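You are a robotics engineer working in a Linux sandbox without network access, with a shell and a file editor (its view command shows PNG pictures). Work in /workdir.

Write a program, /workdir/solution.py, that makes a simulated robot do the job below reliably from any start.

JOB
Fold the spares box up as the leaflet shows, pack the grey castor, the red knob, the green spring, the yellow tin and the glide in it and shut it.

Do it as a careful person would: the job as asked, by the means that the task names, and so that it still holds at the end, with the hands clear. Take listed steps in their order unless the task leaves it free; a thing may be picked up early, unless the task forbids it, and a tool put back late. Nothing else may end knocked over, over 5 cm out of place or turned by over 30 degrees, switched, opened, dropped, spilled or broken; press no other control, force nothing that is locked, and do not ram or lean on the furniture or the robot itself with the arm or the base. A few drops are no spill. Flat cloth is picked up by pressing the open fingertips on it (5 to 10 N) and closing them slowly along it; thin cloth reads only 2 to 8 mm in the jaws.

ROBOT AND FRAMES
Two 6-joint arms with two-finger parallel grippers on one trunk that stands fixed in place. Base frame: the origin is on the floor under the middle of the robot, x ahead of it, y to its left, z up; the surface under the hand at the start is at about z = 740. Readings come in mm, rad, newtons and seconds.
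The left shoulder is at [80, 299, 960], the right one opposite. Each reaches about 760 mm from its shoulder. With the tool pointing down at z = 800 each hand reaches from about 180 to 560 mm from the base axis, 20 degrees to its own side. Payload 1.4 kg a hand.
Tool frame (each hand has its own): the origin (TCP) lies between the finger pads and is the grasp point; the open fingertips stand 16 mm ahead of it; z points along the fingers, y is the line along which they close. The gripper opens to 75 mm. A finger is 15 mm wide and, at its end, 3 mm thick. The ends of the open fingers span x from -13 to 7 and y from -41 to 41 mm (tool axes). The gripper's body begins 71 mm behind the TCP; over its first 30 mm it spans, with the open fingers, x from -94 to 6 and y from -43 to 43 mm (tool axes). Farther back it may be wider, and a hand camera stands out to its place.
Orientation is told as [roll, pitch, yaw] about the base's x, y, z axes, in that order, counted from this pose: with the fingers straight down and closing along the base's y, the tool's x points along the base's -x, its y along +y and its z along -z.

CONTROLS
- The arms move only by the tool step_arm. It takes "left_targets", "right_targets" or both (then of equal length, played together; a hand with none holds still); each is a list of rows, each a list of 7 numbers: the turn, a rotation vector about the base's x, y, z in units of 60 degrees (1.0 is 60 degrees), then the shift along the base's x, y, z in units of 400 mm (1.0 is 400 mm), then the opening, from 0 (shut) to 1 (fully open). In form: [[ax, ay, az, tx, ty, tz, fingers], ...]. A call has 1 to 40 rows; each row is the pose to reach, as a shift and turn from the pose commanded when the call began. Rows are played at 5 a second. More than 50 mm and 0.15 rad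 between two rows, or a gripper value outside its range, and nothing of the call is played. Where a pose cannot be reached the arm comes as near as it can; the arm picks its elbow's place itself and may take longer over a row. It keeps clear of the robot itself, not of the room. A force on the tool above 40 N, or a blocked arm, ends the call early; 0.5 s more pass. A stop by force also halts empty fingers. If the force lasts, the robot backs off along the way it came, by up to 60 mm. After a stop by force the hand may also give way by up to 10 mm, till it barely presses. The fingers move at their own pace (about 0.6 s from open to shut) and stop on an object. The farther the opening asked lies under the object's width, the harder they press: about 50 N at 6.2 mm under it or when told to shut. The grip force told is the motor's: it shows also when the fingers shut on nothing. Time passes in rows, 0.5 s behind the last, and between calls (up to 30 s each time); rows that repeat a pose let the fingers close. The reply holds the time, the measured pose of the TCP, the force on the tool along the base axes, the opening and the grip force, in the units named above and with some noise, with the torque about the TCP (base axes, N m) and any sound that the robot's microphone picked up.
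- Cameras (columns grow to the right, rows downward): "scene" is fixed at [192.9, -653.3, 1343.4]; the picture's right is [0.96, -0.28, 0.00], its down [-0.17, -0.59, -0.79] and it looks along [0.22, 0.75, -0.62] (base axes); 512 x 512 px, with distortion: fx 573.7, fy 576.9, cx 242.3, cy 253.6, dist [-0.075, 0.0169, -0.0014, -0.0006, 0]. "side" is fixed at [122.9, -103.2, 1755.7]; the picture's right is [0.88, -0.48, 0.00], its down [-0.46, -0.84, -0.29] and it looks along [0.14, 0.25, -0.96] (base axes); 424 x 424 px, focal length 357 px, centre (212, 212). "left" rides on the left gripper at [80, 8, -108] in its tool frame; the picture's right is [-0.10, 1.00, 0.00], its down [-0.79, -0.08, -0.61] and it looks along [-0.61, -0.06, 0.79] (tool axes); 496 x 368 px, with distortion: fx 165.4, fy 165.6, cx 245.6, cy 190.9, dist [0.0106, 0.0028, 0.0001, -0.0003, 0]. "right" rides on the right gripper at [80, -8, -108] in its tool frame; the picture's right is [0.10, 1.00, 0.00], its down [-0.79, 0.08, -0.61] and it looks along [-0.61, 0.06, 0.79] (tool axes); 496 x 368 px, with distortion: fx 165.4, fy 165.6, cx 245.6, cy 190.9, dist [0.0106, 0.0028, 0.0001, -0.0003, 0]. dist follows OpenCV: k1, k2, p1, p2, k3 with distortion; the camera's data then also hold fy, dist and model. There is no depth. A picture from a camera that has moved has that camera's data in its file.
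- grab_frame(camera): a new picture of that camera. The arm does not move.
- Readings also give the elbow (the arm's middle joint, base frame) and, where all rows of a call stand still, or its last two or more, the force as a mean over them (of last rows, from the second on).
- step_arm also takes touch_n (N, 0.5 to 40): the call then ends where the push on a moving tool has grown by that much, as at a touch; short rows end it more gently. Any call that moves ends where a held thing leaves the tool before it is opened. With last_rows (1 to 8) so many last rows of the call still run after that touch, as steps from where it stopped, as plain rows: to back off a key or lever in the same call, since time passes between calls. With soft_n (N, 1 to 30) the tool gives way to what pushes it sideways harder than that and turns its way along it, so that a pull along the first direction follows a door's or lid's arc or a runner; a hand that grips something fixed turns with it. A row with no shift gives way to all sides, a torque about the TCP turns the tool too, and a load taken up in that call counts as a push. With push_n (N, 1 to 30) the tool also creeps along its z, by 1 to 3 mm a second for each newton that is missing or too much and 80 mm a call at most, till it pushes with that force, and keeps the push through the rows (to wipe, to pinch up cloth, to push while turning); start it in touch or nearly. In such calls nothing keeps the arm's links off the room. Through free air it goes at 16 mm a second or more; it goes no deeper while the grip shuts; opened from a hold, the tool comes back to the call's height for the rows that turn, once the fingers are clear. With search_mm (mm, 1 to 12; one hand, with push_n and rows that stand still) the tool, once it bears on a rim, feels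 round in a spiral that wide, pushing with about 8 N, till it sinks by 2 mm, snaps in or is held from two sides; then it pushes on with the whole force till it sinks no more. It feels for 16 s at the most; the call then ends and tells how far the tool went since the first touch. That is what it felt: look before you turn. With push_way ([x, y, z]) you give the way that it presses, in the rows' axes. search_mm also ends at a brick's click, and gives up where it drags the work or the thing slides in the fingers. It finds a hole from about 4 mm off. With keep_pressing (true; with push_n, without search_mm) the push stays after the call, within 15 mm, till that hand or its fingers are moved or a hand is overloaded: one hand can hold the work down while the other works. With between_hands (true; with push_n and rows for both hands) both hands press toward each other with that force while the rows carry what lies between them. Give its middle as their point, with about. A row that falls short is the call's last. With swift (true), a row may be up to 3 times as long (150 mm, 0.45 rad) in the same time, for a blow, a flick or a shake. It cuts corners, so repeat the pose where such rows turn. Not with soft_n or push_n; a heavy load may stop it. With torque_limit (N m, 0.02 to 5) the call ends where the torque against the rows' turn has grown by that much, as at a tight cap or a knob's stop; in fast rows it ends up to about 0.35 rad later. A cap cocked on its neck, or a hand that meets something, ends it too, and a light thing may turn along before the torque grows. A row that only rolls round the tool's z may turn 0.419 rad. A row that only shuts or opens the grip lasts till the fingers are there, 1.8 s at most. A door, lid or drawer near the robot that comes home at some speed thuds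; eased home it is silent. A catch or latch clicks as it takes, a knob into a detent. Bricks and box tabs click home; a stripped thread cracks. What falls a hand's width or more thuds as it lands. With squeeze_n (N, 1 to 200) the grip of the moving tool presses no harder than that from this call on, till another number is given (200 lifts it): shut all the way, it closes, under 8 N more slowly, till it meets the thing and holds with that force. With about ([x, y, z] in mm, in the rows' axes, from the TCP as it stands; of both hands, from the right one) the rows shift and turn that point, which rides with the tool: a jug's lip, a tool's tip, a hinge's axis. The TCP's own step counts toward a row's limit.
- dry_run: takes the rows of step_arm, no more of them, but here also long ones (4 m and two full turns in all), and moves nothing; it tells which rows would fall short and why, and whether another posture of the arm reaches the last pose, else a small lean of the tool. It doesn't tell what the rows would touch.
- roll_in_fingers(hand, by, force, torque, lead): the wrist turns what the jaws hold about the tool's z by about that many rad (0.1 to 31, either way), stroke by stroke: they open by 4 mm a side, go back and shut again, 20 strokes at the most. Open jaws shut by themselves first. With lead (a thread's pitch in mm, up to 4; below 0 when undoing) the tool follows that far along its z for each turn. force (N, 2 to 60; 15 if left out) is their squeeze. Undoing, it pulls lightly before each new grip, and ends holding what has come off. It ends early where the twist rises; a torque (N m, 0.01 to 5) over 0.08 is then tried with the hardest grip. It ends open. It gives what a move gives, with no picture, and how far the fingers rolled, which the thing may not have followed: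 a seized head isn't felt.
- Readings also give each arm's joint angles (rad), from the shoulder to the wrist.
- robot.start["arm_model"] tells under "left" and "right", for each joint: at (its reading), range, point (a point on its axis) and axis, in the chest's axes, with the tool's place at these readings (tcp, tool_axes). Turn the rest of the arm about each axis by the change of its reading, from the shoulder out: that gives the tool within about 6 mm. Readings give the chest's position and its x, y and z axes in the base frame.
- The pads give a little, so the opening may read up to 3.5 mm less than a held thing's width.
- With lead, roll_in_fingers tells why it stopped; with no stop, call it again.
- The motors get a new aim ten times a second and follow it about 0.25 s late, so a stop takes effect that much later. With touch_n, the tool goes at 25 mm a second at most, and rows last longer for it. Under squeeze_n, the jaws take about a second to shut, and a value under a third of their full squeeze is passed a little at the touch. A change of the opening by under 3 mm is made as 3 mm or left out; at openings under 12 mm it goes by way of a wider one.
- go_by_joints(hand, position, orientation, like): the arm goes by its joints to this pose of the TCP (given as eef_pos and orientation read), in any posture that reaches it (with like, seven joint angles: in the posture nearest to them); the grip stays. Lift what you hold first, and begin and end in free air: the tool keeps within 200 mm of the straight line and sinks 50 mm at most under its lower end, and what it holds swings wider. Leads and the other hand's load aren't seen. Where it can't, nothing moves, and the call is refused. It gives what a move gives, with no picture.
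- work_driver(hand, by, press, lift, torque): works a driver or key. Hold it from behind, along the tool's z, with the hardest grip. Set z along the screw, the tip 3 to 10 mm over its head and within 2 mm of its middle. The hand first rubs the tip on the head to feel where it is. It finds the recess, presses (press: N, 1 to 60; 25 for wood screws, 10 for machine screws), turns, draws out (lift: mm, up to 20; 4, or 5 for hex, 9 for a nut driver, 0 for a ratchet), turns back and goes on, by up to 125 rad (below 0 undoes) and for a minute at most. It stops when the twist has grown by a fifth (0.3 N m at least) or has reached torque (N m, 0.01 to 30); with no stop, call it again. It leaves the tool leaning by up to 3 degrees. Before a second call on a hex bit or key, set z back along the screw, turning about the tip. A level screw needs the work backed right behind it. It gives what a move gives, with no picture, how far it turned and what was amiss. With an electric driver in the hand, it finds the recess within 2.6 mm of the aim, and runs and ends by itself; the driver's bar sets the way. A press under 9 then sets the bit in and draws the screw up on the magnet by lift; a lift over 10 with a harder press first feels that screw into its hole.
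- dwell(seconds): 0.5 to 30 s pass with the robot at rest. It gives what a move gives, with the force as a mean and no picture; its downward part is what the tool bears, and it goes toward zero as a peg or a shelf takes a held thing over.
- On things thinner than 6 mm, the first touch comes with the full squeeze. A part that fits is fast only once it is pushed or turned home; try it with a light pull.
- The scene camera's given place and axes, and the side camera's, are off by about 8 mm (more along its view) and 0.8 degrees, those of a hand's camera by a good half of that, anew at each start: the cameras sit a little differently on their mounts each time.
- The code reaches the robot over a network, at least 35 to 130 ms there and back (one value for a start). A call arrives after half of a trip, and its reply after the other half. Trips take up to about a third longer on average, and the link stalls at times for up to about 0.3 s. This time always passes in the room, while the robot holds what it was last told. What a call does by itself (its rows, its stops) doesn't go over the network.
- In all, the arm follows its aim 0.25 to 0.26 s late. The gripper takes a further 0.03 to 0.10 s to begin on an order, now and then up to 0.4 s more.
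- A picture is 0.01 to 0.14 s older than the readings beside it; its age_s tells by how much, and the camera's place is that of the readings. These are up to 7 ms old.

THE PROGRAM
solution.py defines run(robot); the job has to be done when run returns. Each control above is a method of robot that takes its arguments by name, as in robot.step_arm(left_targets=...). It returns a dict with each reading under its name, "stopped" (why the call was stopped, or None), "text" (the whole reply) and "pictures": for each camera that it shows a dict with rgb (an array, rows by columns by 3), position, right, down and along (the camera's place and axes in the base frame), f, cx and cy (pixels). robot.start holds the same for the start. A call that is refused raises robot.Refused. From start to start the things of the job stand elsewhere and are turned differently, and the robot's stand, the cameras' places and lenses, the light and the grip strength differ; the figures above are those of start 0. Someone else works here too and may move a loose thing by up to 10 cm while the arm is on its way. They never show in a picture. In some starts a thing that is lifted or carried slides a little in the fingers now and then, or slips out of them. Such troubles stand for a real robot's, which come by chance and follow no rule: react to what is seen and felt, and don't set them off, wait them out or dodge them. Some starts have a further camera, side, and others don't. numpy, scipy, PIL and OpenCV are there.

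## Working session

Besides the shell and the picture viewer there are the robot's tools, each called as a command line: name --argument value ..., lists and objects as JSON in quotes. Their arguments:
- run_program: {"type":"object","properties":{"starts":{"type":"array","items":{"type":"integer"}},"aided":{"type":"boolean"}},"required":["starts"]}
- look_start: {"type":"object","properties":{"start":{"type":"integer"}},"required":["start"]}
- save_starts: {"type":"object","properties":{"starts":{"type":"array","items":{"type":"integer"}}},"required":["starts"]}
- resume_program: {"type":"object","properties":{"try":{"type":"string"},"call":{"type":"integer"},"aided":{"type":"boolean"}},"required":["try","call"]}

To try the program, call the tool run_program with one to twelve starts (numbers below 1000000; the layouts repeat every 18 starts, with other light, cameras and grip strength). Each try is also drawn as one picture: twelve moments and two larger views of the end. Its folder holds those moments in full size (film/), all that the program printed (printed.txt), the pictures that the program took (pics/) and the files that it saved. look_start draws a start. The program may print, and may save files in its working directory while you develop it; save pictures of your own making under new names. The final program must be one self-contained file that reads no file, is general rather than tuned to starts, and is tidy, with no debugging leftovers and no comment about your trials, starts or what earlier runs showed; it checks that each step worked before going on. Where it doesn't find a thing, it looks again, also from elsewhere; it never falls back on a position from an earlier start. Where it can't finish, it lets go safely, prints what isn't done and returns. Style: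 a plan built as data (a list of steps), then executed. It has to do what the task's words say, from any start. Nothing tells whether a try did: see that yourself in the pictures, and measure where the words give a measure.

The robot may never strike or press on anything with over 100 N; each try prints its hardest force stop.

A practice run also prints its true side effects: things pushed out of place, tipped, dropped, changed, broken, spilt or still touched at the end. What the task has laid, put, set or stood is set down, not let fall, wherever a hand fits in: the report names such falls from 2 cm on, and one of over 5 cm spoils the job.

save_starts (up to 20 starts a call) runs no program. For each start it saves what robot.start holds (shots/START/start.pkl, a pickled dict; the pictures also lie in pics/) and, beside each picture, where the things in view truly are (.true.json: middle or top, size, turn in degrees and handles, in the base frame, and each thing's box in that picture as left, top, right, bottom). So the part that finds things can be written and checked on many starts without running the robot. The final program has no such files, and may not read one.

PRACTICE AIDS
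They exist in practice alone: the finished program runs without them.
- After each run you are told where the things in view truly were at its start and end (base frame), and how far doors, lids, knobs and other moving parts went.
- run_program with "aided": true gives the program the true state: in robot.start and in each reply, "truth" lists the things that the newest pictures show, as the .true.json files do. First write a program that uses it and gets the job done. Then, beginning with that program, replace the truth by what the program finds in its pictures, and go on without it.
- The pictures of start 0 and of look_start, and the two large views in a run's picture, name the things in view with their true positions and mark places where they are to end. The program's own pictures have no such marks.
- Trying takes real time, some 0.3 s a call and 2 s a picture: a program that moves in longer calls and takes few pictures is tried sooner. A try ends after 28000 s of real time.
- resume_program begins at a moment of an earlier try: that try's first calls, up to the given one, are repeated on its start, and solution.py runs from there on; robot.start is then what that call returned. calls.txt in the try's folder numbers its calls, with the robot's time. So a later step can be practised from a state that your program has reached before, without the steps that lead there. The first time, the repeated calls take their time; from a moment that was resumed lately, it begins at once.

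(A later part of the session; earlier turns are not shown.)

```bash
cd /workdir; cat src/c_sight.py src/d_plan.py
```

```text
from b_arm import *
# ---------------------------------------------------------------- seeing the card

MOUNT = {'left': rigid(turn([-0.4967, -0.5469, 1.6024]), [79.8, 7.7, -107.7]),
         'right': rigid(turn([-0.5342, -0.4843, 1.4156]), [79.8, -7.7, -107.7])}
OPEN_TIPS = np.array([[6, -40, 16.5], [6, 40, 16.5]])


class Lens:
    """A picture with its camera model."""

    def __init__(self, picture):
        self.image = picture['rgb'].astype(np.float32)
        self.size = np.array(self.image.shape[1::-1])
        self.focal = np.array([picture['f'], picture.get('fy', picture['f'])])
        self.centre = np.array([picture['cx'], picture['cy']])
        self.dist = np.array(picture.get('dist', np.zeros(5)), float)
        U, _, V = np.linalg.svd(np.c_[picture['right'], picture['down'], picture['along']])
        self.pose = rigid(U @ V, picture['position'])

    def warp(self, n):
        x, y = n[..., 0], n[..., 1]
        r = np.minimum(x * x + y * y, 6.0)
        k1, k2, p1, p2, k3 = self.dist
        gain = 1 + r * (k1 + r * (k2 + r * k3))
        return np.stack([x * gain + 2 * p1 * x * y + p2 * (r + 2 * x * x),
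                         y * gain + p1 * (r + 2 * y * y) + 2 * p2 * x * y], -1)

    def pixels(self, points):
        return self.warp(points[..., :2] / np.maximum(points[..., 2:], 1.0)) * self.focal + self.centre

    def rays(self, pixels):
        n = warped = (np.asarray(pixels, float) - self.centre) / self.focal
        for _ in range(5):
            n = n + warped - self.warp(n)
        return vec(n[..., 0], n[..., 1], 1)

    def shows(self, points, border=6):
        pixels = self.pixels(points)
        return (points[..., 2] > 25) & (pixels > border).all(-1) & (pixels < self.size - 1 - border).all(-1)


def sample(image, pixels):
    flat = pixels.astype(np.float32).reshape(len(pixels), -1, 2)
    values = cv2.remap(image, flat[..., 0], flat[..., 1], cv2.INTER_LINEAR, borderMode=cv2.BORDER_REPLICATE)
    return values.reshape(pixels.shape[:-1] + image.shape[2:])


def warmth(rgb):
    return (rgb[..., 0] - rgb[..., 2]) / (rgb[..., 0] + rgb[..., 2] + 10)


def cast(frames, rays):
    """Depth of the first panel on each ray; frames map the panels to the camera."""
    depth = np.full(len(rays), np.inf)
    for name, T in frames.items():
        normals = PANELS[name].planes[:, :3] @ T[:3, :3].T
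        slope = normals @ rays.T
        t = (PANELS[name].planes[:, 3] + normals @ T[:3, 3])[:, None] / np.where(abs(slope) < 1e-9, 1e-9, slope)
        enter, leave = np.where(slope < 0, t, -np.inf).max(0), np.where(slope >= 0, t, np.inf).min(0)
        depth = np.where((enter < leave) & (enter > 0), np.minimum(enter, depth), depth)
    return depth


EDGE_POINTS = np.vstack([panel.edge_points for panel in PANELS.values()])
EDGE_OWNER = np.repeat(np.arange(len(PANELS)), [len(panel.edge_points) for panel in PANELS.values()])


def edge_points(frames, index=slice(None), ahead=0.0):
    T = np.array(list(frames.values()))[EDGE_OWNER[index]]
    return apply(T, EDGE_POINTS[index, :3] + ahead * EDGE_POINTS[index, 3:])


def silhouette(lens, frames):
    """The edge points on the card's outline in a picture: their numbers, pixels and outward normals."""
    points = edge_points(frames)
    pixels = lens.pixels(points)
    along = lens.pixels(edge_points(frames, ahead=1.0)) - pixels
    length = np.hypot(*along.T)
    index = np.flatnonzero(lens.shows(points) & (length * points[:, 2] / lens.focal[0] > 0.25))
    pixels, normals = pixels[index], along[index, ::-1] * [1, -1] / length[index, None]
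    card = np.array([cast(frames, lens.rays(pixels + normals * k)) < np.inf for k in (-5, -2.5, -0.15, 0.15, 2.5, 5)])
    outward, inward = card[:3].all(0) & ~card[3:].any(0), card[3:].all(0) & ~card[:3].any(0)
    normals[inward] *= -1
    keep = outward | inward
    return index[keep], pixels[keep], normals[keep]


def find_edges(image, pixels, normals, span):
    """How far along each normal the card ends against the table, and whether it was seen to."""
    span = span[:, None]
    reach = np.ceil(span.max())
    k = np.arange(-reach - 3, reach + 4.0)
    lines = pixels[:, None] + normals[:, None] * k[:, None]
    colour = np.mean([sample(image, lines + normals[:, None, ::-1] * [-j, j]) for j in (-1.2, 0, 1.2)], 0)
    u = colour[..., 0] - colour[..., 2]
    fall = (u[:, :-4] + 1.5 * u[:, 1:-3] - 1.5 * u[:, 3:-1] - u[:, 4:]) / 2.5
    inner, outer, here, k = colour[:, :-6], colour[:, 6:], fall[:, 1:-1], k[3:-3]
    good = ((here >= fall[:, :-2]) & (here > fall[:, 2:]) & (here > 12) & (abs(k) <= span) & (warmth(inner) > 0.09)
            & (warmth(outer) < np.minimum(warmth(inner) - 0.12, 0.08)) & (outer[..., 2] > 1.08 * inner[..., 2]))
    score = good * np.minimum(here, 45) * np.exp(-0.7 * (k / span) ** 2)
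    best = score.argmax(1)
    a, b, c = (fall[np.arange(len(pixels)), best + j] for j in range(3))
    return k[best] + np.clip(0.5 * (a - c) / np.minimum(a - 2 * b + c, -1e-6), -0.5, 0.5), score.max(1) > 0


def find_fingertip(grey, pixel, r=14):
    """The pixel of the dark fingertip near this one, if it stands against an even background."""
    u, v = pixel.astype(int)
    patch = grey[v - r:v + r + 8, u - r:u + r + 1]
    light, dark = np.median(patch[:r // 2]), np.percentile(patch[-8:], 15)
    if light < 1.5 * dark + 10:
        return None
    count, labels = cv2.connectedComponents((patch < (light + dark) / 2).astype(np.uint8))
    finger = (labels == np.bincount(labels[-1], minlength=count)[1:].argmax() + 1).astype(np.uint8)
    top = np.flatnonzero(finger.any(1))[0]
    near = cv2.dilate(finger, np.ones((5, 5)))
    ring = (cv2.dilate(near, np.ones((5, 5))) > near)[:top + 8]
    core = cv2.erode(finger, np.ones((3, 3)))[top + 4:top + 9] > 0
    if not 4 < top < len(patch) - 9 or not core.any():
        return None
    around = patch[:top + 8][ring]
    light = np.median(around)
    if around.std() > 0.08 * light:
        return None
    cover = np.clip((light - patch) / (light - np.median(patch[top + 4:top + 9][core])), 0, 1) * near
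    widths = cover.sum(1)
    row = np.interp(2.0, np.maximum.accumulate(widths[:top + 6]), np.arange(top + 6))
    middles = cover @ np.arange(2 * r + 1) / np.maximum(widths, 1e-6)
    return np.array([u - r + np.interp(row + np.arange(2, 6), np.arange(len(patch)), middles).mean(), v - r + row])


def slopes(function, x, index):
    """Jacobian of a function with respect to some entries of x."""
    value = function(x)
    J = np.zeros((len(value), len(x)))
    for i in index:
        J[:, i] = (function(x + 1e-5 * (np.arange(len(x)) == i)) - value) / 1e-5
    return J


class Belief:
    """Kalman filter for the box's place, its creases, both arms' calibration and one picture's jitter."""

    PLACE = np.arange(3)
    FOLDS = np.arange(3, 3 + len(CREASES))
    ARM = {'left': FOLDS[-1] + 1 + np.arange(18), 'right': FOLDS[-1] + 19 + np.arange(18)}
    JITTER = FOLDS[-1] + 37 + np.arange(6)

    def __init__(self):
        self.x = np.zeros(self.JITTER[-1] + 1)
        self.P = np.eye(len(self.x)) * 0.2 ** 2
        for index in self.ARM.values():
            self.expect(index, [0, -0.011, 0.012] + [0] * 11 + [-2, 0, -0.014, 0],
                        [0.01, 0.012, 0.015, 0.035, 0.03, 0.05, 4, 4, 5] + [0.008] * 3 + [5, 5, 5, 0.008, 0.008, 0.003])

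    def box(self, x=None):
        x = self.x if x is None else x
        return rigid(spin(2, x[2]), [x[0], x[1], TABLE])

    def folds(self, x=None):
        return dict(zip(CREASES, (self.x if x is None else x)[self.FOLDS]))

    def expect(self, index, value, deviation):
        self.x[index] = value
        self.P[index, :] = self.P[:, index] = 0
        self.P[index, index] = np.square(deviation)

    def expect_folds(self, folds, deviation):
        self.expect(self.FOLDS[[CREASES.index(name) for name in folds]], list(folds.values()), deviation)

    def loosen(self, mm):
        self.P[self.PLACE, self.PLACE] += np.square([mm, mm, mm / 150])

    def camera(self, arm, bent, x):
        calibration = x[self.ARM[arm.name]]
        return arm.pose(calibration, bent) @ MOUNT[arm.name] @ nudge(calibration[6:12]) @ nudge(x[self.JITTER])

    def see_fingertips(self, arm, lens):
        index = self.ARM[arm.name][6:12]
        for tip in OPEN_TIPS:
            def pixel(x):
                return lens.pixels(apply(inverse(MOUNT[arm.name] @ nudge(x[index])), tip))

            seen = find_fingertip(lens.image.mean(2), pixel(0 * self.x))
            if seen is None:
                continue
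            J, error = slopes(pixel, self.x, index), seen - pixel(self.x)
            S = J @ self.P @ J.T + 0.25 * np.eye(2)
            if error @ np.linalg.solve(S, error) < 14:
                gain = self.P @ J.T @ np.linalg.inv(S)
                self.x, self.P = self.x + gain @ error, self.P - gain @ S @ gain.T

    def see_card(self, arm, lens):
        """Fit the card's outline to a picture; returns the share of the outline that was found."""
        self.expect(self.JITTER, 0, [0.7] * 3 + [0.002] * 3)
        bent, x, C, W, share = arm.bent_joints(), self.x.copy(), self.P, np.linalg.inv(self.P), 0.0

        def view(x):
            return inverse(self.camera(arm, bent, x)) @ self.box(x)

        for round_ in range(7):
            V, frames = view(x), panel_frames(self.folds(x))
            index, pixels, normals = silhouette(lens, {name: V @ T for name, T in frames.items()})
            if len(index) < 8:
                break

            def across(V, points):
                return np.sum(lens.pixels(apply(V, points)) * normals, 1)

            points = edge_points(frames, index)
            J = (slopes(lambda x: across(view(x), points), x, np.r_[self.PLACE, self.ARM[arm.name], self.JITTER])
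                 + slopes(lambda x: across(V, edge_points(panel_frames(self.folds(x)), index)), x, self.FOLDS))
            doubt = np.maximum(np.sum(J @ self.P * J, 1) * 0.36 ** round_, np.sum(J @ C * J, 1))
            span = np.clip(2.5 * np.sqrt(doubt), 3, 28)
            offset, found = find_edges(lens.image, pixels, normals, span)
            J, offset, span, change = J[found], offset[found], span[found], np.zeros(len(x))
            for k in (2, 3, 5):
                scale = np.maximum(span / k, 0.6)
                weight = 0.2 / scale ** 2 / (1 + ((offset - J @ change) / scale) ** 2) ** 1.5
                H = W + J.T @ (J * weight[:, None])
                change = np.linalg.solve(H, J.T @ (weight * offset) - W @ (x - self.x))
            x, C = x + change, np.linalg.inv(H)
            share = np.sum(abs(offset - J @ change) < 1.2) / len(index)
        self.x, self.P = x, (C + C.T) / 2
        lens.pose = self.camera(arm, bent, x)
        return share
from c_sight import *
# ---------------------------------------------------------------- choosing and making moves

SHELF = np.array([[1, 0, 0, 172], [0, 1, 0, 425], [0, -1, 0, 425], [0, 0, 1, 853], [0, 0, -1, -795.0]])
UNLIMITED = 200


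@dataclass
class Move:
    """A waypoint of a stroke. Pose, push and point hold one entry for each option of the stroke."""
    pose: np.ndarray
    opening: float = 0.0
    force: np.ndarray = (0.0, 0.0, 0.0)
    torque: np.ndarray = (0.0, 0.0, 0.0)
    at: np.ndarray = (0.0, 0.0, 16.0)
    folds: dict = field(default_factory=dict)   # creases that the stroke has bent by then
    touches: tuple = ()                         # panels or spares that the pads may touch
    box: np.ndarray = None                      # where the stroke has dragged the box by then
    grip: float = 0.0                           # how far under `opening` the jaws are asked to go
    step: float = 30.0
    pause: int = 0
    cost: np.ndarray = 0.0                      # how little each option is liked

    def push(self):
        return np.concatenate(np.broadcast_arrays(self.force, self.torque), -1).astype(float)


@dataclass
class Stroke:
    """The ways to do one thing: rows of options, and an arm's moves for such rows."""
    options: np.ndarray
    moves: callable
    mismatch: callable = None  # of a hold: how badly each row suits the working hand's option


def penalty(margin):
    return np.where(margin > 0, np.exp(-np.maximum(margin, 0)), np.inf)


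def solid_distance(points, planes):
    return (points @ planes[:, :3].T - planes[:, 3]).max(-1)


def arm_gap(one, many):
    """Least distance of one arm's beads from each set of the other's."""
    one, many = (np.float32(points - [350, 0, 850]) for points in (one, many))
    square = (many * many).sum(-1)[..., None] + (one * one).sum(-1) - 2 * many @ one.T
    return (np.sqrt(np.maximum(square, 0)) - np.float32(RADII[:, None] + RADII)).min((1, 2))


class Hands:
    """Both arms, what is known of the table, and moves that keep clear of it."""

    def __init__(self, robot):
        self.robot, self.belief = robot, Belief()
        self.arms = [Arm(name, robot.start, self.belief.x[Belief.ARM[name]]) for name in ('left', 'right')]
        self.spares, self.obstacles = {}, []

    def other(self, arm):
        return self.arms[arm is self.arms[0]]

    def call(self, control, **arguments):
        return getattr(self.robot, control)(**arguments)

    def play(self, **options):
        """Play the queued rows of both arms together."""
        queues = {arm: arm.rows for arm in self.arms if arm.rows}
        for arm in self.arms:
            arm.rows = []
        count, text = max(map(len, queues.values()), default=0), ''
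        for first in range(0, count, 40):
            parts = {arm: [rows[min(k, len(rows) - 1)] for k in range(first, min(count, first + 40))]
                     for arm, rows in queues.items()}
            targets = {arm.name + '_targets': [[*rotvec(T[:3, :3] @ arm.aim[:3, :3].T) / rad(60),
                                                *(T[:3, 3] - arm.aim[:3, 3]) / 400, opening / OPEN]
                                               for T, opening in part] for arm, part in parts.items()}
            try:
                reply = self.call('step_arm', **targets, **options)
            except self.robot.Refused as refusal:
                for arm in parts:
                    arm.restart()
                raise Trouble(f'a move was refused: {refusal}') from None
            for arm in self.arms:
                arm.read(reply)
            for arm, part in parts.items():
                arm.aim = part[-1][0]
            text += reply['text']
            if reply['stopped'] or 'out of reach' in reply['text']:
                for arm in parts:
                    arm.restart()
                raise Trouble(f'a move was cut short: {reply["stopped"] or "out of reach"}')
        return text

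    def picture(self, arm):
        lens = Lens(self.call('grab_frame', camera=arm.name)['pictures'][arm.name])
        arm.told = lens.pose @ inverse(MOUNT[arm.name])
        if arm.width > OPEN - 1:
            self.belief.see_fingertips(arm, lens)
        lens.pose = self.belief.camera(arm, arm.bent_joints(), self.belief.x)
        return lens

    def look(self, arm):
        lens = self.picture(arm)
        lens.share = self.belief.see_card(arm, lens)
        for each in self.arms:
            each.calibration = self.belief.x[Belief.ARM[each.name]]
        return lens

    def shapes(self, arm, q, opening, push=np.zeros(6), at=TIP):
        """Beads of the arm as it stands, beads as its controller sees it, and the room left to its joints."""
        aim = arm.aim_joints(q, push, at)
        real = apply(arm.foot(arm.calibration), arm_beads(arm.side, q, opening))
        return real, arm_beads(arm.side, aim, opening), joint_room(aim)

    def margins(self, shapes, folds={}, touches=(), box=None):
        """Clearances, each in units of what is comfortable."""
        real, aimed, room = shapes
        tips, pads = np.zeros((2, len(RADII)))
        tips[TIP_BEADS] = pads[PAD_BEADS] = 999
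        card, things = np.full((2,) + real.shape[:-1], 999.0)
        local = apply(inverse(self.belief.box() if box is None else box), real)
        for name, frame in panel_frames(self.belief.folds() | folds).items():
            card = np.minimum(card, card_distance(local, name, frame) + pads * (name in touches))
        for name, spare in self.spares.items():
            things = np.minimum(things, spare.distance(real) + pads * (name in touches))
        for planes in self.obstacles:
            things = np.minimum(things, (solid_distance(real, planes) - RADII - 6) / 2 + RADII)
        clearances = [(card - 1, 5), (things - 1, 5), (real[..., 2] - TABLE + tips, 3),
                      (np.minimum(solid_distance(real, SHELF), solid_distance(aimed, SHELF)) - 2, 5)]
        return np.stack([room / 0.06] + [(d - RADII).min(-1) / unit for d, unit in clearances], -1)

    def rate(self, arm, moves):
        """The options of a stroke that can be made: their numbers, their costs and their beads at each move."""
        count = max(len(move.pose) for move in moves)
        joints = [np.broadcast_to(arm.joints(move.pose), (count, 6)) for move in moves]
        keep = np.flatnonzero(joint_room(np.array(joints)).min(0) > -0.05)
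        cost, shapes = np.zeros((len(keep), 5)), []
        for move, q in zip(moves, joints):
            if not len(keep):
                break
            push, at = np.broadcast_to(move.push(), (count, 6)), np.broadcast_to(move.at, (count, 3))
            shape = self.shapes(arm, q[keep], move.opening, push[keep], at[keep])
            cost = np.maximum(cost, penalty(self.margins(shape, move.folds, move.touches, move.box)))
            good = np.isfinite(cost).all(1)
            keep, cost, shapes = keep[good], cost[good], [s[:, good] for s in shapes + [np.array(shape[:2])]]
        return keep, cost.sum(1) + np.broadcast_to(sum(move.cost for move in moves), count)[keep], np.array(shapes)

    def choose(self, stroke, hold=None, arms=None):
        """The least cost of a stroke, its arm and option, and the other arm's option for holding meanwhile."""
        best, choice = np.inf, None
        for arm in arms or self.arms:
            moves = stroke.moves(arm, stroke.options)
            keep, cost, shapes = self.rate(arm, moves)
            if not len(keep):
                continue
            if hold is None:
                if cost.min() < best:
                    best, choice = cost.min(), (arm, stroke.options[keep[cost.argmin()]], None)
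                continue
            holding = hold.moves(self.other(arm), hold.options)
            holding += [replace(holding[-1], folds=move.folds, cost=0) for move in moves if move.folds]
            held, held_cost, held_shapes = self.rate(self.other(arm), holding)
            for i in np.argsort(cost)[:200 * bool(len(held))]:
                total = cost[i] + held_cost + hold.mismatch(hold.options[held], stroke.options[keep[i]])
                crowding = np.zeros(len(held))
                for shape in shapes[::-1, :, i]:
                    for k in (0, 1):
                        j = np.flatnonzero(total + crowding < best)
                        crowding[j] = np.maximum(crowding[j], penalty((arm_gap(shape[k], held_shapes[-1, k, j]) - 5) / 8))
                j = np.argmin(total + crowding)
                if total[j] + crowding[j] < best:
                    best, choice = total[j] + crowding[j], (arm, stroke.options[keep[i]], hold.options[held[j]])
        return best, choice

    def route(self, arm, goal, opening):
        """Joint angles of a free way to a pose, or None."""
        other, best, choice = self.other(arm), np.inf, None
        beside = self.shapes(other, other.q, other.width, other.push, other.at)
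        detours = [shift(0, y * arm.side, z) for y, z in ((0, 0), (0, 45), (0, 110), (80, 30))]
        for via, first, last in itertools.product(([], [arm.home]), detours, detours):
            corners = arm.joints(np.array([arm.plan, first @ arm.plan, *via, last @ goal, goal]))
            path = [corners[0]]
            for a, b in zip(corners, corners[1:]):
                n = int(np.ceil(np.max(abs(b - a) / [0.06, 0.07, 0.09, 0.11, 0.11, 0.13])))
                path += list(np.linspace(a, b, n + 1)[1:])
            if len(path) / 40 > best:
                continue
            shapes = self.shapes(arm, np.array(path), np.where(np.arange(len(path)) < len(path) // 2, arm.width, opening))
            apart = np.minimum(arm_gap(beside[0], shapes[0]), arm_gap(beside[1], shapes[1]))
            margins = np.c_[self.margins(shapes), (apart - (5 if other.push.any() else 25)) / 8]
            allowed = np.minimum(0, np.minimum(margins[0], margins[-1]) - 0.3)
            allowed[-1] = min(0, margins[0, -1] - 0.1)
            cost = len(path) / 40 + np.exp(-np.clip(margins / 3, -2, None)).sum() / 4
            if (margins >= allowed).all() and cost < best:
                best, choice = cost, path
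        return choice

    def travel(self, arm, goal, opening=None, ask=True):
        """Queue a move through free air; the other arm makes way if it has to."""
        opening, other = arm.opening if opening is None else opening, self.other(arm)
        path = self.route(arm, goal, opening)
        if path is None and ask and not other.push.any():
            self.travel(other, other.home, ask=False)
            self.play()
            path = self.route(arm, goal, opening)
        if path is None:
            raise Trouble(f'no free way for the {arm.name} arm')
        arm.swing(path[:len(path) // 2])
        arm.opening = opening
        return arm.swing(path[len(path) // 2:])

    def park(self, arm):
        if gap(arm.plan, arm.home)[0] > 25:
            self.travel(arm, arm.home)
            self.play()

    def follow(self, arm, moves, holder=None):
        """Queue a stroke; the hand that holds the work leans against its sideways push."""
        for move in moves:
            arm.go(move.pose, move.push(), max(move.opening - move.grip, 0), np.array(move.at), move.step)
            arm.wait(move.pause)
            if holder:
                holder.wait(max(0, len(arm.rows) - len(holder.rows) - 1))
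                holder.go(holder.plan, np.r_[-0.45 * move.push()[:2], holder.push[2]])
```

```bash
cd /workdir; cat src/f_fold.py
```

```text
from d_plan import *
# ---------------------------------------------------------------- folding

SHUT = np.vstack([FINGER, FINGER * [1, -1, 1, 1]])
FLAT = panel_frames({})
WINGS = ('left wing', 'right wing')


def stands_out(R, direction, depth=12):
    """How far the last `depth` mm of the shut fingers stand out from their tip in this direction."""
    near = SHUT[SHUT[:, 2] > TIP[2] - depth]
    way = times(np.swapaxes(R, -1, -2), direction)
    return np.max(way @ (near[:, :3] - TIP).T + near[:, 3], -1)


def free_edge(name):
    """The middle and half the length of a panel's free edge, along its crease."""
    corners = apply(inverse(crease_frame(name)), vec(*PANELS[name].corners.T, 0))
    ends = corners[corners[:, 0] > PANELS[name].width - 0.5, 1]
    return ends.mean(), np.ptp(ends) / 2


def outward(angle):
    """Direction of a panel that is folded by this angle, and the normal of its outer face."""
    c, s = np.cos(rad(angle)), np.sin(rad(angle))
    return vec(c, 0, s), vec(s, 0, -c)


def overhang(R):
    """By how many degrees the fingers lean over an edge that they push towards -x."""
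    return np.degrees(np.arctan((stands_out(R, [-1, 0, 0], 25) - stands_out(R, [-1, 0, 0], 5)) / 21))


def clear(move, offset, **more):
    """A waypoint beside another, with no push."""
    return replace(move, pose=rigid(p=offset) @ move.pose, force=np.zeros(3), torque=np.zeros(3), **more)


class Folder(Hands):
    """The strokes that fold the card."""

    def hinge(self, name):
        return self.belief.box() @ FLAT[name] @ crease_frame(name)

    def lying(self):
        """The panels that lie on the table, or nearly."""
        return tuple(name for name, T in panel_frames(self.belief.folds()).items() if T[2, 2] > 0.9)

    def holding(self, xs, ys, best, on_wall=False, leans=(-28, 0, 28)):
        """Shut fingers press the card down at one of these places, if they can near `best`."""
        touches = ('front', 'top', 'inner', 'flap', 'left front ear', 'right front ear') if on_wall else self.lying()

        def moves(arm, options):
            x, y, yaw, lean_x, lean_y = options.T
            R, box = hand(yaw, lean_x, lean_y), self.belief.box()
            low = 2 * HALF + WALL * on_wall + stands_out(R, -UP)
            over = [Move(box @ place(R, vec(x, y, low + z)), step=20, touches=touches * (z < 9)) for z in (70, 6, 0)]
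            press = arm.firmest(over[2].pose)
            return [*over[:2], replace(over[2], force=-11 * UP, step=3, pause=1),
                    replace(over[2], force=vec(0, 0, -press), cost=np.hypot(lean_x, lean_y) / 80 + (19 - press) / 5)]

        def mismatch(options, work):
            return np.hypot(*(options[:, :2] - best(work)).T) / 80

        options, frames = grid(xs, ys, range(-135, 181, 45), (-20, 0, 20), leans), panel_frames(self.belief.folds())
        off_card = np.min([card_distance(options[:, :3] * [1, 1, 0], name, frames[name]) for name in self.lying()], 0)
        return Stroke(options[off_card < 4], moves, mismatch)

    def begin(self, stroke, hold=None, arms=None):
        """Choose a stroke, take hold, look from its first pose; returns the arm, its moves and the holder."""
        cost, choice = self.choose(stroke, hold, arms)
        if choice is None:
            raise Trouble('no room for the hands')
        arm, option, held = choice
        holder = self.other(arm) if hold else None
        if holder:
            *down, press = hold.moves(holder, held)
            self.travel(holder, down[0].pose, 0)
            self.play()
            self.follow(holder, down[1:])
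            self.play()
            holder.go(holder.pose(), press.push())
            self.play()
        else:
            self.park(self.other(arm))
        first = stroke.moves(arm, option)[0]
        self.travel(arm, first.pose, first.opening).wait(1)
        self.play()
        self.look(arm)
        return arm, stroke.moves(arm, option), holder

    def end(self, holder):
        if holder:
            holder.rise(18)
            self.play()
        self.belief.loosen(2)

    def cracking(self, name):
        """One open finger pins the card beside a crease; the other grips the flap's edge and tips it up."""
        width, (middle, half) = PANELS[name].width, free_edge(name)
        span, lying = OPEN - 5, self.lying()

        def moves(arm, options):
            along, flip, lean, most = options.T
            F = self.hinge(name)

            def move(tilt, opening, height=0, down=0, inward=0, lift=0, **more):
                at = vec(np.where(lean * flip < 0, 5, -7) * (lean != 0), -flip * opening / 2, TIP[2])
                R = spin(1, -rad(tilt)) @ spin(0, rad(lean)) @ hand(-90 * flip)
                return Move(F @ place(R, vec(width - span, along, HALF + height), at), opening,
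                            times(F[:3, :3], vec(-inward, 0, -down)), F[:3, 1] * -lift * opening, at,
                            touches=lying, **more)

            press = arm.firmest(move(0, OPEN).pose, move(0, OPEN).at)
            cost = abs(along - middle) / 100 + abs(lean) / 20 + (19 - press) / 3 + (47 - most) / 25
            tips = [move(most * u, span, 0, press - k, 4 + 4 * k, 4 * k, grip=22)
                    for u, k in zip(np.linspace(0.06, 1, 10), np.minimum(1, np.arange(1, 11) / 4))]
            return [move(-3, OPEN, 50, cost=cost), move(-3, OPEN, 6, step=10), move(-3, OPEN, 0, 8, lift=-3, step=3),
                    move(-3, OPEN, 0, press, lift=-3), move(-3, span, 0, press, 4, -3, grip=12, pause=4), *tips,
                    move(most, OPEN, 0, press - 4), move(0, OPEN), move(0, OPEN, 60)]

        if name == 'inner':
            return Stroke(grid(range(-24, 25, 12), (-1, 1), range(-24, 25, 8), [47]), moves)
        return Stroke(grid(middle + np.linspace(-1, 1, 5) * (half - 12), (-1, 1), range(-24, 25, 8), (27, 37, 47)), moves)

    def crack(self, name):
        arm, moves, _ = self.begin(self.cracking(name))
        self.follow(arm, moves[:-1])
        self.play(squeeze_n=self.SQ)
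        self.follow(arm, moves[-1:])
        self.play(squeeze_n=UNLIMITED)
        self.end(None)
    SQ = 12

    def pushing(self, root, name, folds, R, along, yields, overlap, share=0.85):
        """The shut fingers bear on a panel's edge or outer face while the crease `yields` gives way."""
        F, frames = self.hinge(root), panel_frames(self.belief.folds() | folds)
        to_root = inverse(frames[PANELS[root].parent] @ crease_frame(root))
        panel, crease = (to_root @ frames[n] @ crease_frame(n) for n in (name, yields))
        angle = (np.degrees(np.arctan2(panel[2, 0], panel[0, 0])) + 90) % 360 - 90
        edge = apply(panel, [PANELS[name].width, 0, -HALF])
        way, normal = outward(np.maximum(angle, 90 + np.degrees(np.arcsin(R[..., 0, 2]))))
        tip = edge - (min(overlap, edge[2] + 1) if angle < 90 else overlap) * way + stands_out(R, -normal)[..., None] * normal + vec(0, along, 0)
        lever = edge - overlap * outward(angle)[0] * (angle > 85) - crease[:3, 3]
        slope = (np.degrees(np.arctan2(lever[2], lever[0])) + 90) % 360 - 90
        radial, across = outward(slope)
        need = share * crease_moment(yields, folds[yields] + 3, self.belief.folds()[yields]) / np.linalg.norm(lever)
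        slant = np.clip(90 + overhang(R) - slope - 10, 0, 68)
        force = -need * (across + np.tan(rad(slant))[..., None] * radial)
        return Move(F @ place(R, tip), 0, times(F[:3, :3], force), folds=folds, touches=(name,), step=12)

    def folding_over(self, name, angle):
        """A raised flap is pushed over until it nearly lies on its neighbour, so that it springs back upright."""
        middle, half = free_edge(name)

        def moves(arm, options):
            along, R = options.T[0], hand(*options.T[1:])
            rest, away = max(self.belief.folds()[name], 6), self.hinge(name)[:3, 0]
            path = [self.pushing(name, name, {name: a}, R, along, name, 14) for a in np.linspace(rest, angle, 9)]
            cost = abs(along - middle) / 150 + (np.maximum(overhang(R) + 5, 0) / 18) ** 2 + np.hypot(*options.T[2:]) / 80
            return [clear(path[0], 9 * away + 65 * UP, cost=cost), clear(path[0], 9 * away + 8 * UP, step=20),
                    clear(path[0], 9 * away, step=4), *path]

        options = grid(middle + np.linspace(-1, 1, 5) * (half - 12), range(-90, 91, 30), (-24, -12, 0, 12), (-20, 0, 20))
        return Stroke(options[overhang(hand(*options.T[1:])) < 24], moves)

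    def drive(self, arm, holder, path, angles, lead=15):
        """Push along a path of moves no faster than the card follows; returns the angle that was reached."""
        tips = np.array([apply(move.pose, move.at) for move in path])
        reached, share, stuck = angles[0], 1.0, 0
        self.follow(arm, [replace(path[0], force=path[0].force / 2, step=3, pause=1)], holder)
        for tried in range(int(np.ptp(angles) / 8) + 6):
            self.play()
            here = apply(arm.pose(), arm.at)
            now = np.argmin(np.linalg.norm(tips - here, axis=1) + 99 * (abs(angles - reached) > 60))
            gained, reached = angles[now] - reached, angles[now]
            stuck = (stuck + 1) * (gained < 2 and tried > 0)
            if reached > angles[-1] - 2 or stuck > 3:
                break
            if tried:
                share = np.clip(share + np.interp(gained / lead, [0.1, 0.6, 1, 1.5], [0.3, 0, 0, -0.3]), 0.4, 2.2)
            goal = np.argmin(abs(angles - reached - lead))
            stray = here - tips[now]
            stray *= np.interp(reached, [60, 90], [0.8, 0.3])
            ahead, force = tips[goal] + stray - here, share * path[goal].force
            soft = arm.softness(arm.plan, arm.at)
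            scale = min(1, 26 / np.linalg.norm(force + np.linalg.solve(soft, ahead)), 90 / np.linalg.norm(ahead + soft @ force))
            pose = place(path[goal].pose[:3, :3], here + scale * ahead, arm.at)
            self.follow(arm, [replace(path[goal], pose=pose, force=scale * force, step=8)], holder)
        self.play()
        return reached

    def holding_for(self, name):
        """Where to hold the card while this flap is folded over."""
        def beside(work):
            return apply(crease_frame(name), [-90, work[0], 0])[:2]

        if name.endswith('side'):
            return self.holding(np.array([-55, -25, 5]) * PANELS[name].way[0], (-62, -30, 0, 30, 62), beside)
        if name == 'flap':
            return self.holding((-60, -30, 0, 30, 60), (160, 175, 190), beside)
        return self.holding(np.array([-60, -30, 0]) * PANELS[name].way[0], (142, 170, 200, 230, 260), beside)

    def fold_over(self, name, angle):
        arm, moves, holder = self.begin(self.folding_over(name, angle), self.holding_for(name))
        local, away = inverse(self.hinge(name)) @ moves[0].pose, self.hinge(name)[:3, 0]
        rest = max(self.belief.folds()[name], 6)

        def at(a, overlap=14, share=1.0):
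            return self.pushing(name, name, {name: a}, local[:3, :3], apply(local, TIP)[1], name, overlap, share)

        self.follow(arm, moves[:3], holder)
        if rest < 22:
            angles, overlap = np.arange(rest, 62, 1.0), PANELS[name].width * np.sin(rad(rest)) + 1
            reached = self.drive(arm, holder, [at(a, overlap) for a in angles], angles)
            rest = max(rest, rest_after(reached))
            self.follow(arm, [at((rest + reached) / 2, overlap, 0.3), clear(at(rest, overlap), 7 * away),
                              clear(at(rest), 7 * away, step=4)], holder)
        angles = np.arange(rest, angle + 1, 1.0)
        reached = self.drive(arm, holder, [at(a) for a in angles], angles)
        back = np.linspace(reached, rest_after(reached) - 8, 4)[1:]
        self.follow(arm, [*[at(a, share=u) for a, u in zip(back, (0.4, 0.15, 0))], clear(at(back[-1]), 8 * away + 45 * UP)], holder)
        self.play()
        self.end(holder)
        self.belief.expect_folds({name: rest_after(reached + 2)}, 6)

    def turning_ear(self, name, angle):
        """The ear is pinched from above and rolled round its upright crease, nearly on to the side wall."""
        s, t = PANELS[PANELS[name].parent].way[0], PANELS[name].way[1]

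        def moves(arm, options):
            radius, flip, lean = options.T
            box, rest, back = self.belief.box(), self.belief.folds()[name], rest_after(angle)

            def move(a, opening=3, height=0, load=0.0, **more):
                yaw = rad(90 * t + s * t * a)
                R = spin(2, yaw + np.pi * (flip < 0)) @ hand(0, lean)
                point = vec(96.6 * s + radius * np.cos(yaw), 73.3 * t + radius * np.sin(yaw), 33 + height)
                force = load / 2 / 40 * s * t * vec(-np.sin(yaw), np.cos(yaw), 0)
                return Move(box @ place(R, point), opening, box[:3, :3] @ force, load / 2 * s * t * UP, folds={name: a},
                            touches=(name, PANELS[name].parent), grip=3 * (opening == 3), **more)

            cost = abs(radius - 40) / 30 + (flip < 0) * 0.3 + abs(lean) / 20
            return [move(rest, 30, 50, cost=cost), move(rest, 30, step=12), move(rest, pause=4),
                    *[move(a, load=crease_moment(name, a, rest)) for a in np.linspace(rest, angle, 9)[1:]],
                    move(angle, load=crease_moment(name, angle, rest), pause=12),
                    move((angle + back) / 2, load=60), move(back), move(back, 22, pause=2), move(back, 22, 50)]

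        return Stroke(grid((36, 41), (-1, 1), (-16, -8, 0, 8, 16)), moves)

    def turn_ear(self, name, angle):
        hold = self.holding((-50, 0, 50), (-165, -105, -40, 0, 40, 105, 165), lambda work: (0, 0))
        arm, moves, holder = self.begin(self.turning_ear(name, angle), hold)
        self.follow(arm, moves[:-4])
        self.play()
        self.note('turned', arm)
        self.follow(arm, moves[-4:])
        self.play()
        self.end(holder)
        self.belief.expect_folds({name: rest_after(angle)}, 8)

    def rolling_front(self):
        """One finger raises the front and rolls the inner wall over; then both squeeze the double wall home."""
        chain_, span = ('front', 'top', 'inner'), 52
        touches = (*chain_, 'left tab', 'right tab', 'left front ear', 'right front ear')

        def moves(arm, options):
            along, flip, lean = options.T
            F, R = self.hinge('front'), spin(0, rad(lean)) @ hand(90 * flip)
            _, top, inner = rest = [self.belief.folds()[name] for name in chain_]

            def lift(angles, yields='front', overlap=16, share=0.85):
                move = self.pushing('front', 'inner', dict(zip(chain_, angles)), R, along, yields, overlap, share)
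                return replace(move, pose=rigid(p=F[:3, 0] * span / 2) @ move.pose, opening=span, touches=touches,
                               at=vec(0, flip * span / 2, TIP[2]), step=16)

            def squeeze(angle, down, height=0, opening=None, **more):
                way, normal = outward(180 + angle)
                x, _, z = vec(-7.1, 0, 53) + 38 * way + HALF * normal
                opening = 3 - x if opening is None else opening
                pose = place(R, vec(x + min(opening, 3 - x) / 2, along, z + height + stands_out(R, -UP, 4)))
                return Move(F @ pose, opening, -down * UP, folds=dict(zip(chain_, (90, 90, angle))), touches=touches,
                            step=12, **more)

            first, away = lift(rest), F[:3, 0]
            again = lift((22, top, inner))
            cost = abs(along) / 100 + abs(lean) / 25
            return [clear(first, 12 * away + 70 * UP, cost=cost), clear(first, 12 * away + 8 * UP, step=20),
                    clear(first, 12 * away, step=4), replace(first, step=4),
                    *[lift((a, top + 7, inner + 6), overlap=8) for a in (8, 18, 30, 42, 54)],
                    lift((36, top + 3, inner + 3), overlap=8, share=0.3), clear(lift((22, top, inner), overlap=8), 5 * away),
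                    clear(again, 5 * away, step=4), *[lift((a, top + 7, inner + 6)) for a in np.linspace(30, 90, 6)],
                    *[lift((90, a, max(15, inner)), 'top') for a in (30, 45, 60, 75)],
                    *[squeeze(a, 3) for a in range(20, 71, 10)], squeeze(80, 2, -4, pause=2),
                    squeeze(90, 2, -6, opening=20, pause=1), squeeze(90, 2, -6, opening=10, grip=10, pause=4),
                    squeeze(90, 0, opening=30, pause=2), squeeze(90, 0, 70, opening=30)]

        return Stroke(grid((-20, 0, 20), (-1, 1), range(-24, 25, 8)), moves)

    def roll_front(self):
        hold = self.holding((-50, -25, 0, 25, 50), (15, 35, 55), lambda work: (0, 0))
        arm, moves, holder = self.begin(self.rolling_front(), hold)
        self.follow(arm, moves[:-2], holder)
        self.play()
        self.note('rolled', arm)
        self.follow(arm, moves[-2:], holder)
        self.play()
        self.end(holder)
        self.belief.expect_folds({'front': 90, 'top': 90, 'inner': 90}, 2)

    def dragging(self, goal):
        """A standing wall is pinched from above and led to where the box is to lie."""
        walls = [name for name in ('left side', 'right side', 'front') if self.belief.folds()[name] > 75]
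        touches = (*walls, 'top', 'inner', *[name for name in CREASES if name.endswith('ear')])

        def moves(arm, options):
            wall, along, flip, lean = options.T
            start, frames = self.belief.box(), np.array([self.hinge(name) for name in walls])
            double = np.array([name == 'front' for name in walls])[wall.astype(int)]
            grasp = frames[wall.astype(int)] @ place(spin(0, rad(lean)) @ hand(90 * flip), vec(-3.5 * double, along, 32))

            def move(u, opening, height=0, **more):
                box = blend(start, goal, u)
                return Move(shift(0, 0, height) @ box @ inverse(start) @ grasp, opening, touches=touches, box=box, **more)

            return [move(0, 36, 55, cost=abs(along) / 100 + abs(lean) / 30), move(0, 36, step=12), move(0, 6, grip=6, pause=3),
                    *[move(u, 6, 1.5, grip=6, step=12) for u in (0.1, 0.4, 0.7, 1)], move(1, 6, grip=6, pause=1),
                    move(1, 36, pause=2), move(1, 36, 55)]

        return Stroke(grid(range(len(walls)), (-25, 0, 25), (-1, 1), range(-24, 25, 12)), moves)

    def drag(self, goal):
        arm, moves, _ = self.begin(self.dragging(goal))
        self.follow(arm, moves[1:])
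        self.play()
        self.belief.expect(Belief.PLACE, [*goal[:2, 3], np.arctan2(goal[1, 0], goal[0, 0])], [5, 5, 0.05])
```

```bash
cd /workdir; cat src/g_lid.py dev/harness.py solution.py
```

```text
from f_fold import *


class Lidder(Folder):
    def lifting_lid(self):
        """A wing is pinched and led up, so that the lid no longer lies on the table."""
        def moves(arm, options):
            s, along, flip, lean, slip = options.T
            folds, box = self.belief.folds(), self.belief.box()

            def move(back, lid, opening=3, height=0, up=0, **more):
                bent = {'back': back, 'lid': lid}
                frames = panel_frames(folds | bent)
                wings = np.array([frames[name] @ crease_frame(name) for name in WINGS])
                F = box @ wings[(s > 0) * 1] @ rigid(spin(1, np.pi / 2))
                pose = F @ place(spin(0, rad(s * (lean - slip * (back + lid)))) @ hand(90 * flip), vec(0, s * along, 26 + height))
                return Move(pose, opening, up * (box @ frames['lid'])[:3, 2], folds=bent, touches=WINGS,
                            grip=3 * (opening == 3), **more)

            rest = rest_after(52)
            return [move(0, 0, 34, 50, cost=abs(lean + 30) / 40 + slip), move(0, 0, 34, step=12), move(0, 0, pause=3),
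                    move(14, 8, up=2), move(33, 11, up=2.5), move(52, 12, up=2.5, pause=8),
                    move(rest, 1), move(rest, 1, 30, pause=2), move(rest, 1, 30, 50)]

        return Stroke(grid((-1, 1), (190, 205, 220), (-1, 1), (-40, -30, -20, -10), (0, 0.25, 0.5)), moves)

    def tray_hold(self):
        return self.holding((-50, -25, 0, 25, 50), (-30, -10, 15), lambda work: (0, 15), leans=(0, 28, 38))

    def lift_lid(self):
        arm, moves, holder = self.begin(self.lifting_lid(), self.tray_hold())
        self.follow(arm, moves[1:3], holder)
        self.play(squeeze_n=10)
        self.follow(arm, moves[3:-1], holder)
        self.play()
        self.follow(arm, moves[-1:], holder)
        self.play(squeeze_n=UNLIMITED)
        self.end(holder)
        self.belief.expect_folds({'back': rest_after(52), 'lid': 1}, 5)

    def on_lid(self, R, along, back, lid, deepest=80, share=1.0):
        """The shut fingers bear on the lid from behind, the nearer its crease the farther it has come over."""
        overlap = np.interp(back + lid, [70, 115], [28, deepest])
        move = self.pushing('back', 'lid', {'back': back, 'lid': lid}, R, along, 'back' if back < 89 else 'lid', overlap, share)
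        return replace(move, touches=('lid', 'flap'), step=20)

    def swinging_lid(self, last, deepest):
        """The lid is pushed until the back wall stands, and on until the lid's crease is at `last`."""
        folds = self.belief.folds()
        start, upright = np.array([folds['back'], folds['lid']]), np.array([90, min(last, 22 + folds['lid'])])
        path = [*np.linspace(start, upright, 7), *np.linspace(upright, (90, last), 3)[1:]]

        def moves(arm, options):
            along, R = options.T[0], hand(*options.T[1:])
            away, pushes = self.hinge('back')[:3, 0], [self.on_lid(R, along, *angles, deepest) for angles in path]
            cost = abs(along) / 100 + abs(options.T[3]) / 80 + (overhang(R) + 25) ** 2 / 2000
            return [clear(pushes[0], 40 * away + 55 * UP, cost=cost), clear(pushes[0], 34 * away, step=15),
                    replace(pushes[0], step=5), *pushes[1:]]

        options = grid((-30, 0, 30), range(-90, 91, 30), (-42, -30, -18), (-20, 0, 20))
        return Stroke(options[overhang(hand(*options.T[1:])) < 5], moves)

    def raise_back(self):
        arm, moves, holder = self.begin(self.swinging_lid(22, 28), self.tray_hold())
        self.follow(arm, moves[1:], holder)
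        arm.wait(8)
        self.play()
        self.note('back up', arm)
        self.follow(arm, [replace(move, force=move.force * u) for move, u in zip(moves[-3:4:-1], (0.6, 0.3, 0, 0))], holder)
        arm.go(rigid(p=20 * self.hinge('back')[:3, 0] + 60 * UP) @ arm.plan)
        self.play()
        self.end(holder)
        self.belief.expect_folds({'back': 44, 'lid': 6}, 6)

    def tucking(self, lid):
        """The side of the shut fingers folds the flap until its edge hangs just inside the front wall."""
        folds = self.belief.folds() | {'back': 90, 'lid': lid}

        def moves(arm, options):
            along, R, box = options.T[0], hand(*options.T[1:]), self.belief.box()
            forward = np.array([0, 1.0, 0])

            def move(flap):
                frame = panel_frames(folds | {'flap': flap})['flap'] @ crease_frame('flap')
                edge = apply(frame, [PANELS['flap'].width, 0, -HALF])
                tip = edge + vec(along, -stands_out(R, forward, 26), -24)
                need = 0.5 + crease_moment('flap', flap, folds['flap']) / (frame[2, 3] - edge[2])
                return Move(box @ place(R, tip), 0, need * box[:3, 1], folds=folds | {'flap': flap}, step=6,
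                            touches=('flap', 'lid', 'top', 'inner', 'front'))

            path = [move(flap) for flap in np.linspace(min(folds['flap'], 60), 98, 5)]
            cost = abs(along) / 60 + ((overhang(spin(2, np.pi / 2) @ R) - 4) / 10) ** 2 + abs(options.T[2]) / 60
            return [clear(path[0], -28 * box[:3, 1], cost=cost, touches=()), *path]

        return Stroke(grid((-30, 0, 30), range(-135, 181, 45), (-15, 0, 15), (0, 9, 18, 27)), moves)

    def steer(self, paths):
        """Play the arms' moves one by one, each time pushing the harder the farther a hand has stayed behind."""
        extra = dict.fromkeys(paths, 0.0)
        for moves in zip(*paths.values()):
            for arm, move in zip(paths, moves):
                size = np.linalg.norm(move.force)
                self.follow(arm, [replace(move, force=move.force / size * np.clip(size + extra[arm], -4, 19))])
            self.play()
            for arm, move in zip(paths, moves):
                way = move.force / np.linalg.norm(move.force)
                lag = way @ (apply(arm.plan, arm.at) - apply(arm.pose(), arm.at))
                extra[arm] += 0.8 * lag / max(way @ arm.softness(arm.plan, arm.at) @ way, 0.5)
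                self.note(f'{arm.name[0]} lag {lag:.0f}', arm)

    def shut_lid(self):
        hold = self.holding((-40, 0, 40), (-71,), lambda work: (0, -71), on_wall=True, leans=(32, 42))
        arm, moves, tucker = self.begin(self.swinging_lid(38, 80), hold)
        local, box = inverse(self.hinge('back')) @ moves[0].pose, self.belief.box()

        def at(lid, share=0.6):
            return self.on_lid(local[:3, :3], apply(local, TIP)[1], 90, lid, share=share)

        self.follow(arm, moves[1:], tucker)
        self.play()
        cost, choice = self.choose(self.tucking(57), arms=[tucker])
        ready, *tuck = self.tucking(57).moves(tucker, choice[1])
        tucker.go(tucker.plan).go(rigid(p=-45 * box[:3, 1] + 25 * UP) @ tucker.plan).go(ready.pose)
        self.play()
        still, last = replace(ready, force=0.01 * box[:3, 1]), tuck[-1]
        self.save()
        self.steer({arm: [at(50), at(57), at(57), *[at(57, share) for share in np.linspace(0.6, 1, 6)], *[at(lid, 1.3) for lid in (63, 69, 75, 81, 86)]],
                    tucker: [still] * 3 + tuck + [last] + [replace(last, force=last.force * u) for u in (1, 1, 0.7, 0.3, 0.1)]})
        tucker.go(ready.pose)
        self.play()
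        self.steer({arm: [at(90, 1.4), at(92, 1.6), at(92, 1.6)]})
        arm.rise(70)
        self.play()
import sys; sys.path.insert(0,'/workdir/src')
import pickle,glob,time,os
from g_lid import *
np.set_printoptions(precision=1,suppress=True,linewidth=160)
def draw(lens,frames,scale=2):
    im=cv2.resize(np.clip(lens.image[...,::-1],0,255).astype('u1'),None,fx=scale,fy=scale,interpolation=cv2.INTER_CUBIC)
    P=edge_points(frames);P=P[P[:,2]>20];P=P[cast(frames,P/P[:,2:])>P[:,2]-1]
    for u in lens.pixels(P): cv2.circle(im,tuple(np.clip(np.round((u+.5)*scale-.5),-9999,9999).astype(int)),1,(255,0,0),-1)
    return im
SHORT=lambda k:k[11:].replace('left ','L').replace('right ','R').replace(' wall','').replace('lid ','').replace('front ear','fe').replace('back ear','be')
class DevMixin:
    calls=0;truth={};verbose=True
    def log(s,*a):
        print(s.calls,*a)
    def call(s,control,**kw):
        r=getattr(s.robot,control)(**kw);s.calls+=1
        if 'truth' in r and control=='grab_frame': s.truth=dict(s.truth,**{t['name']:t for t in r['truth']})
        if control!='grab_frame':
            extra=[l for l in r['text'].split('\n') if l and not l.startswith(('time_s','left_','right_','chest','left joints allow','right joints allow','stops so far'))]
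            if extra or r['stopped']: s.log('!!',r['stopped'],extra)
            s.now=r['time_s']
        return r
    def look(s,arm):
        lens=super().look(arm);V=inverse(lens.pose)@s.belief.box()
        cv2.imwrite(f'v{s.calls:03d}.jpg',draw(lens,{k:V@T for k,T in panel_frames(s.belief.folds()).items()}))
        return lens
    def choose(s,*a,**k):
        t=time.time();c,ch=super().choose(*a,**k)
        if s.verbose: s.log('choose',round(c,2),ch and (ch[0].name,ch[1],ch[2]),f'{time.time()-t:.1f}s')
        return c,ch
    def true(s,*cams):
        s.truth={}
        for c in cams or ('scene',): s.call('grab_frame',camera=c)
        T=s.truth;b=T.get('spares box',{})
        f=T.get('spares box lid flap')
        if f and b and f['pivot'][2]>746 and 'spares box lid' not in T:
            p=spin(2,-rad(b['yaw']))@(np.array(f['pivot'])-b['centre']);T['spares box corner']={'now':np.degrees(np.arctan2(p[2],76.5-p[1]))*-1+180}
        return ' '.join(map(str,[*b.get('centre',[]),b.get('yaw'),b.get('tilt'),*[f"{SHORT(k)}={t['now']:.0f}" for k,t in sorted(T.items()) if k.startswith('spares') and 'now' in t and abs(t['now'])>=.8]]))
    def believed(s):
        x=s.belief.x;return f'{x[0]:.1f} {x[1]:.1f} {np.degrees(x[2]):.1f} '+' '.join(f"{SHORT('spares box '+k)}={v:.0f}" for k,v in s.belief.folds().items() if abs(v)>.8)
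    def note(s,what,arm):
        B=s.belief.box();I=lambda v:np.round(v).astype(int);t=s.true(arm.name).split(' ');w=getattr(s,'watch',None)
        s.log(what,I(apply(inverse(B)@arm.pose(),arm.at)),'plan',I(apply(inverse(B)@arm.plan,arm.at)),'w%.0f'%arm.width,t[1] if len(t)>1 else '',I(B[:3,:3].T@arm.push[:3]),*[x for x in t if not w or x.startswith(w)])
    def save(s):
        d={k:v for k,v in s.__dict__.items() if k!='robot'};pickle.dump(d,open(f'state{s.calls}.pkl','wb'));s.log('saved t',getattr(s,'now',0))
    @classmethod
    def resume(cls,robot,run,call):
        s=cls.__new__(cls);s.__dict__=pickle.load(open(glob.glob(f'/workdir/runs/{run}*/state{call}.pkl')[0],'rb'));s.robot=robot;return s
    def boot(s):
        b=[t for t in s.robot.start['truth'] if t['name']=='spares box'][0]
        s.belief.expect([0,1,2],[*b['centre'][:2],rad(b['yaw'])],[3,3,.01]);c=s.belief.x[:2].copy()
        for dx,dy,z,yaw,lx,ly in [(-30,170,880,0,0,0),(-80,190,840,-50,0,-15),(-60,200,820,10,20,0)]:
            for a in s.arms: a.go(place(hand(yaw*a.side,lx,ly*a.side),[c[0]+dx,c[1]+dy*a.side,z]),step=40).wait(2)
            s.play()
            for a in s.arms: s.look(a)
        for a in s.arms: a.go(a.home,step=40)
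        s.play()
class Dev(DevMixin,Lidder): pass
class Fake:
    """offline robot: goes where it is told"""
    class Refused(Exception): pass
    def __init__(s):
        s.start={}
        for n,side in (('left',1),('right',-1)):
            s.start.update({n+'_orientation':[0,0,0],n+'_eef_pos':[300,320*side,946],n+'_force':[0,0,0],n+'_width':75})
class OfflineMixin:
    rows=0
    def play(s,**k):
        s.rows+=max(len(a.rows) for a in s.arms)+2.5
        for a in s.arms:
            a.rows=[];a.aim=a.last_row;a.width=a.opening;a.told=chain(a.side,a.aim_joints(a.q,a.push*0,a.at))[2]
        return ''
    def look(s,arm): s.rows+=10
    def note(s,*a): pass
    def drive(s,arm,holder,path,angles,lead=0): s.follow(arm,path[::12]+path[-1:],holder);s.play();return angles[-1]
class Slow:
    """plays each move of a stroke in a call of its own and prints what is felt"""
    every=2;watch=None
    def follow(s,arm,moves,holder=None):
        if not holder: return super().follow(arm,moves,holder)
        for k in range(0,len(moves),s.every):
            super().follow(arm,moves[k:k+s.every],holder);s.play()
            B=s.belief.box();tip=lambda a:apply(inverse(B)@a.pose(),a.at);bead=lambda a:apply(a.foot(a.calibration),arm_beads(a.side,a.bent_joints()+a.calibration[:6],a.width))
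            m=moves[k:k+s.every][-1]
            s.log([round(v) for v in m.folds.values()],tip(arm),tip(arm)-apply(inverse(B)@arm.plan,arm.at),'F',-B[:3,:3].T@arm.force,B[:3,:3].T@arm.push[:3],'H',tip(holder),'gap %.0f'%arm_gap(bead(arm),bead(holder)[None])[0],s.true('scene').split(' ',5)[-1])
class Trace:
    """plays a few moves at a time and prints both hands"""
    every=1;tracing=False;cam='scene'
    def follow(s,arm,moves,holder=None):
        if not s.tracing: return super().follow(arm,moves,holder)
        for k in range(0,len(moves),s.every):
            super().follow(arm,moves[k:k+s.every],holder);s.play(**getattr(s,'opts',{}))
            B=s.belief.box();tip=lambda a:apply(inverse(B)@a.pose(),a.at);bead=lambda a:apply(a.foot(a.calibration),arm_beads(a.side,a.bent_joints()+a.calibration[:6],a.width))
            m=moves[k:k+s.every][-1];o=s.other(arm);I=lambda v:np.round(v).astype(int)
            s.log([round(v) for v in m.folds.values()],I(tip(arm)),I(tip(arm)-apply(inverse(B)@arm.plan,arm.at)),'w%.0f'%arm.width,'F',I(-B[:3,:3].T@arm.force),I(B[:3,:3].T@arm.push[:3]),*(('H',I(tip(o)),I(-B[:3,:3].T@o.force),'g%.0f'%arm_gap(bead(arm),bead(o)[None])[0]) if o.push.any() else ()),s.true(s.cam if s.cam else arm.name).replace('.0',''))
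class TDev(Trace,Dev): pass
def brief(f):
    import traceback
    def g(robot):
        try: f(robot)
        except Exception as e:
            print('EXC',repr(e)[:200],[f'{x.name}:{x.lineno}' for x in traceback.extract_tb(e.__traceback__)][1:8])
    return g
import sys; sys.path.insert(0,'/workdir/dev')
from harness import *
@brief
def run(robot):
    J=TDev.resume(robot,'054',456);J.watch=('flap','back','lid')
    J.shut_lid();J.log(J.true('right','left','scene'));J.save()
```

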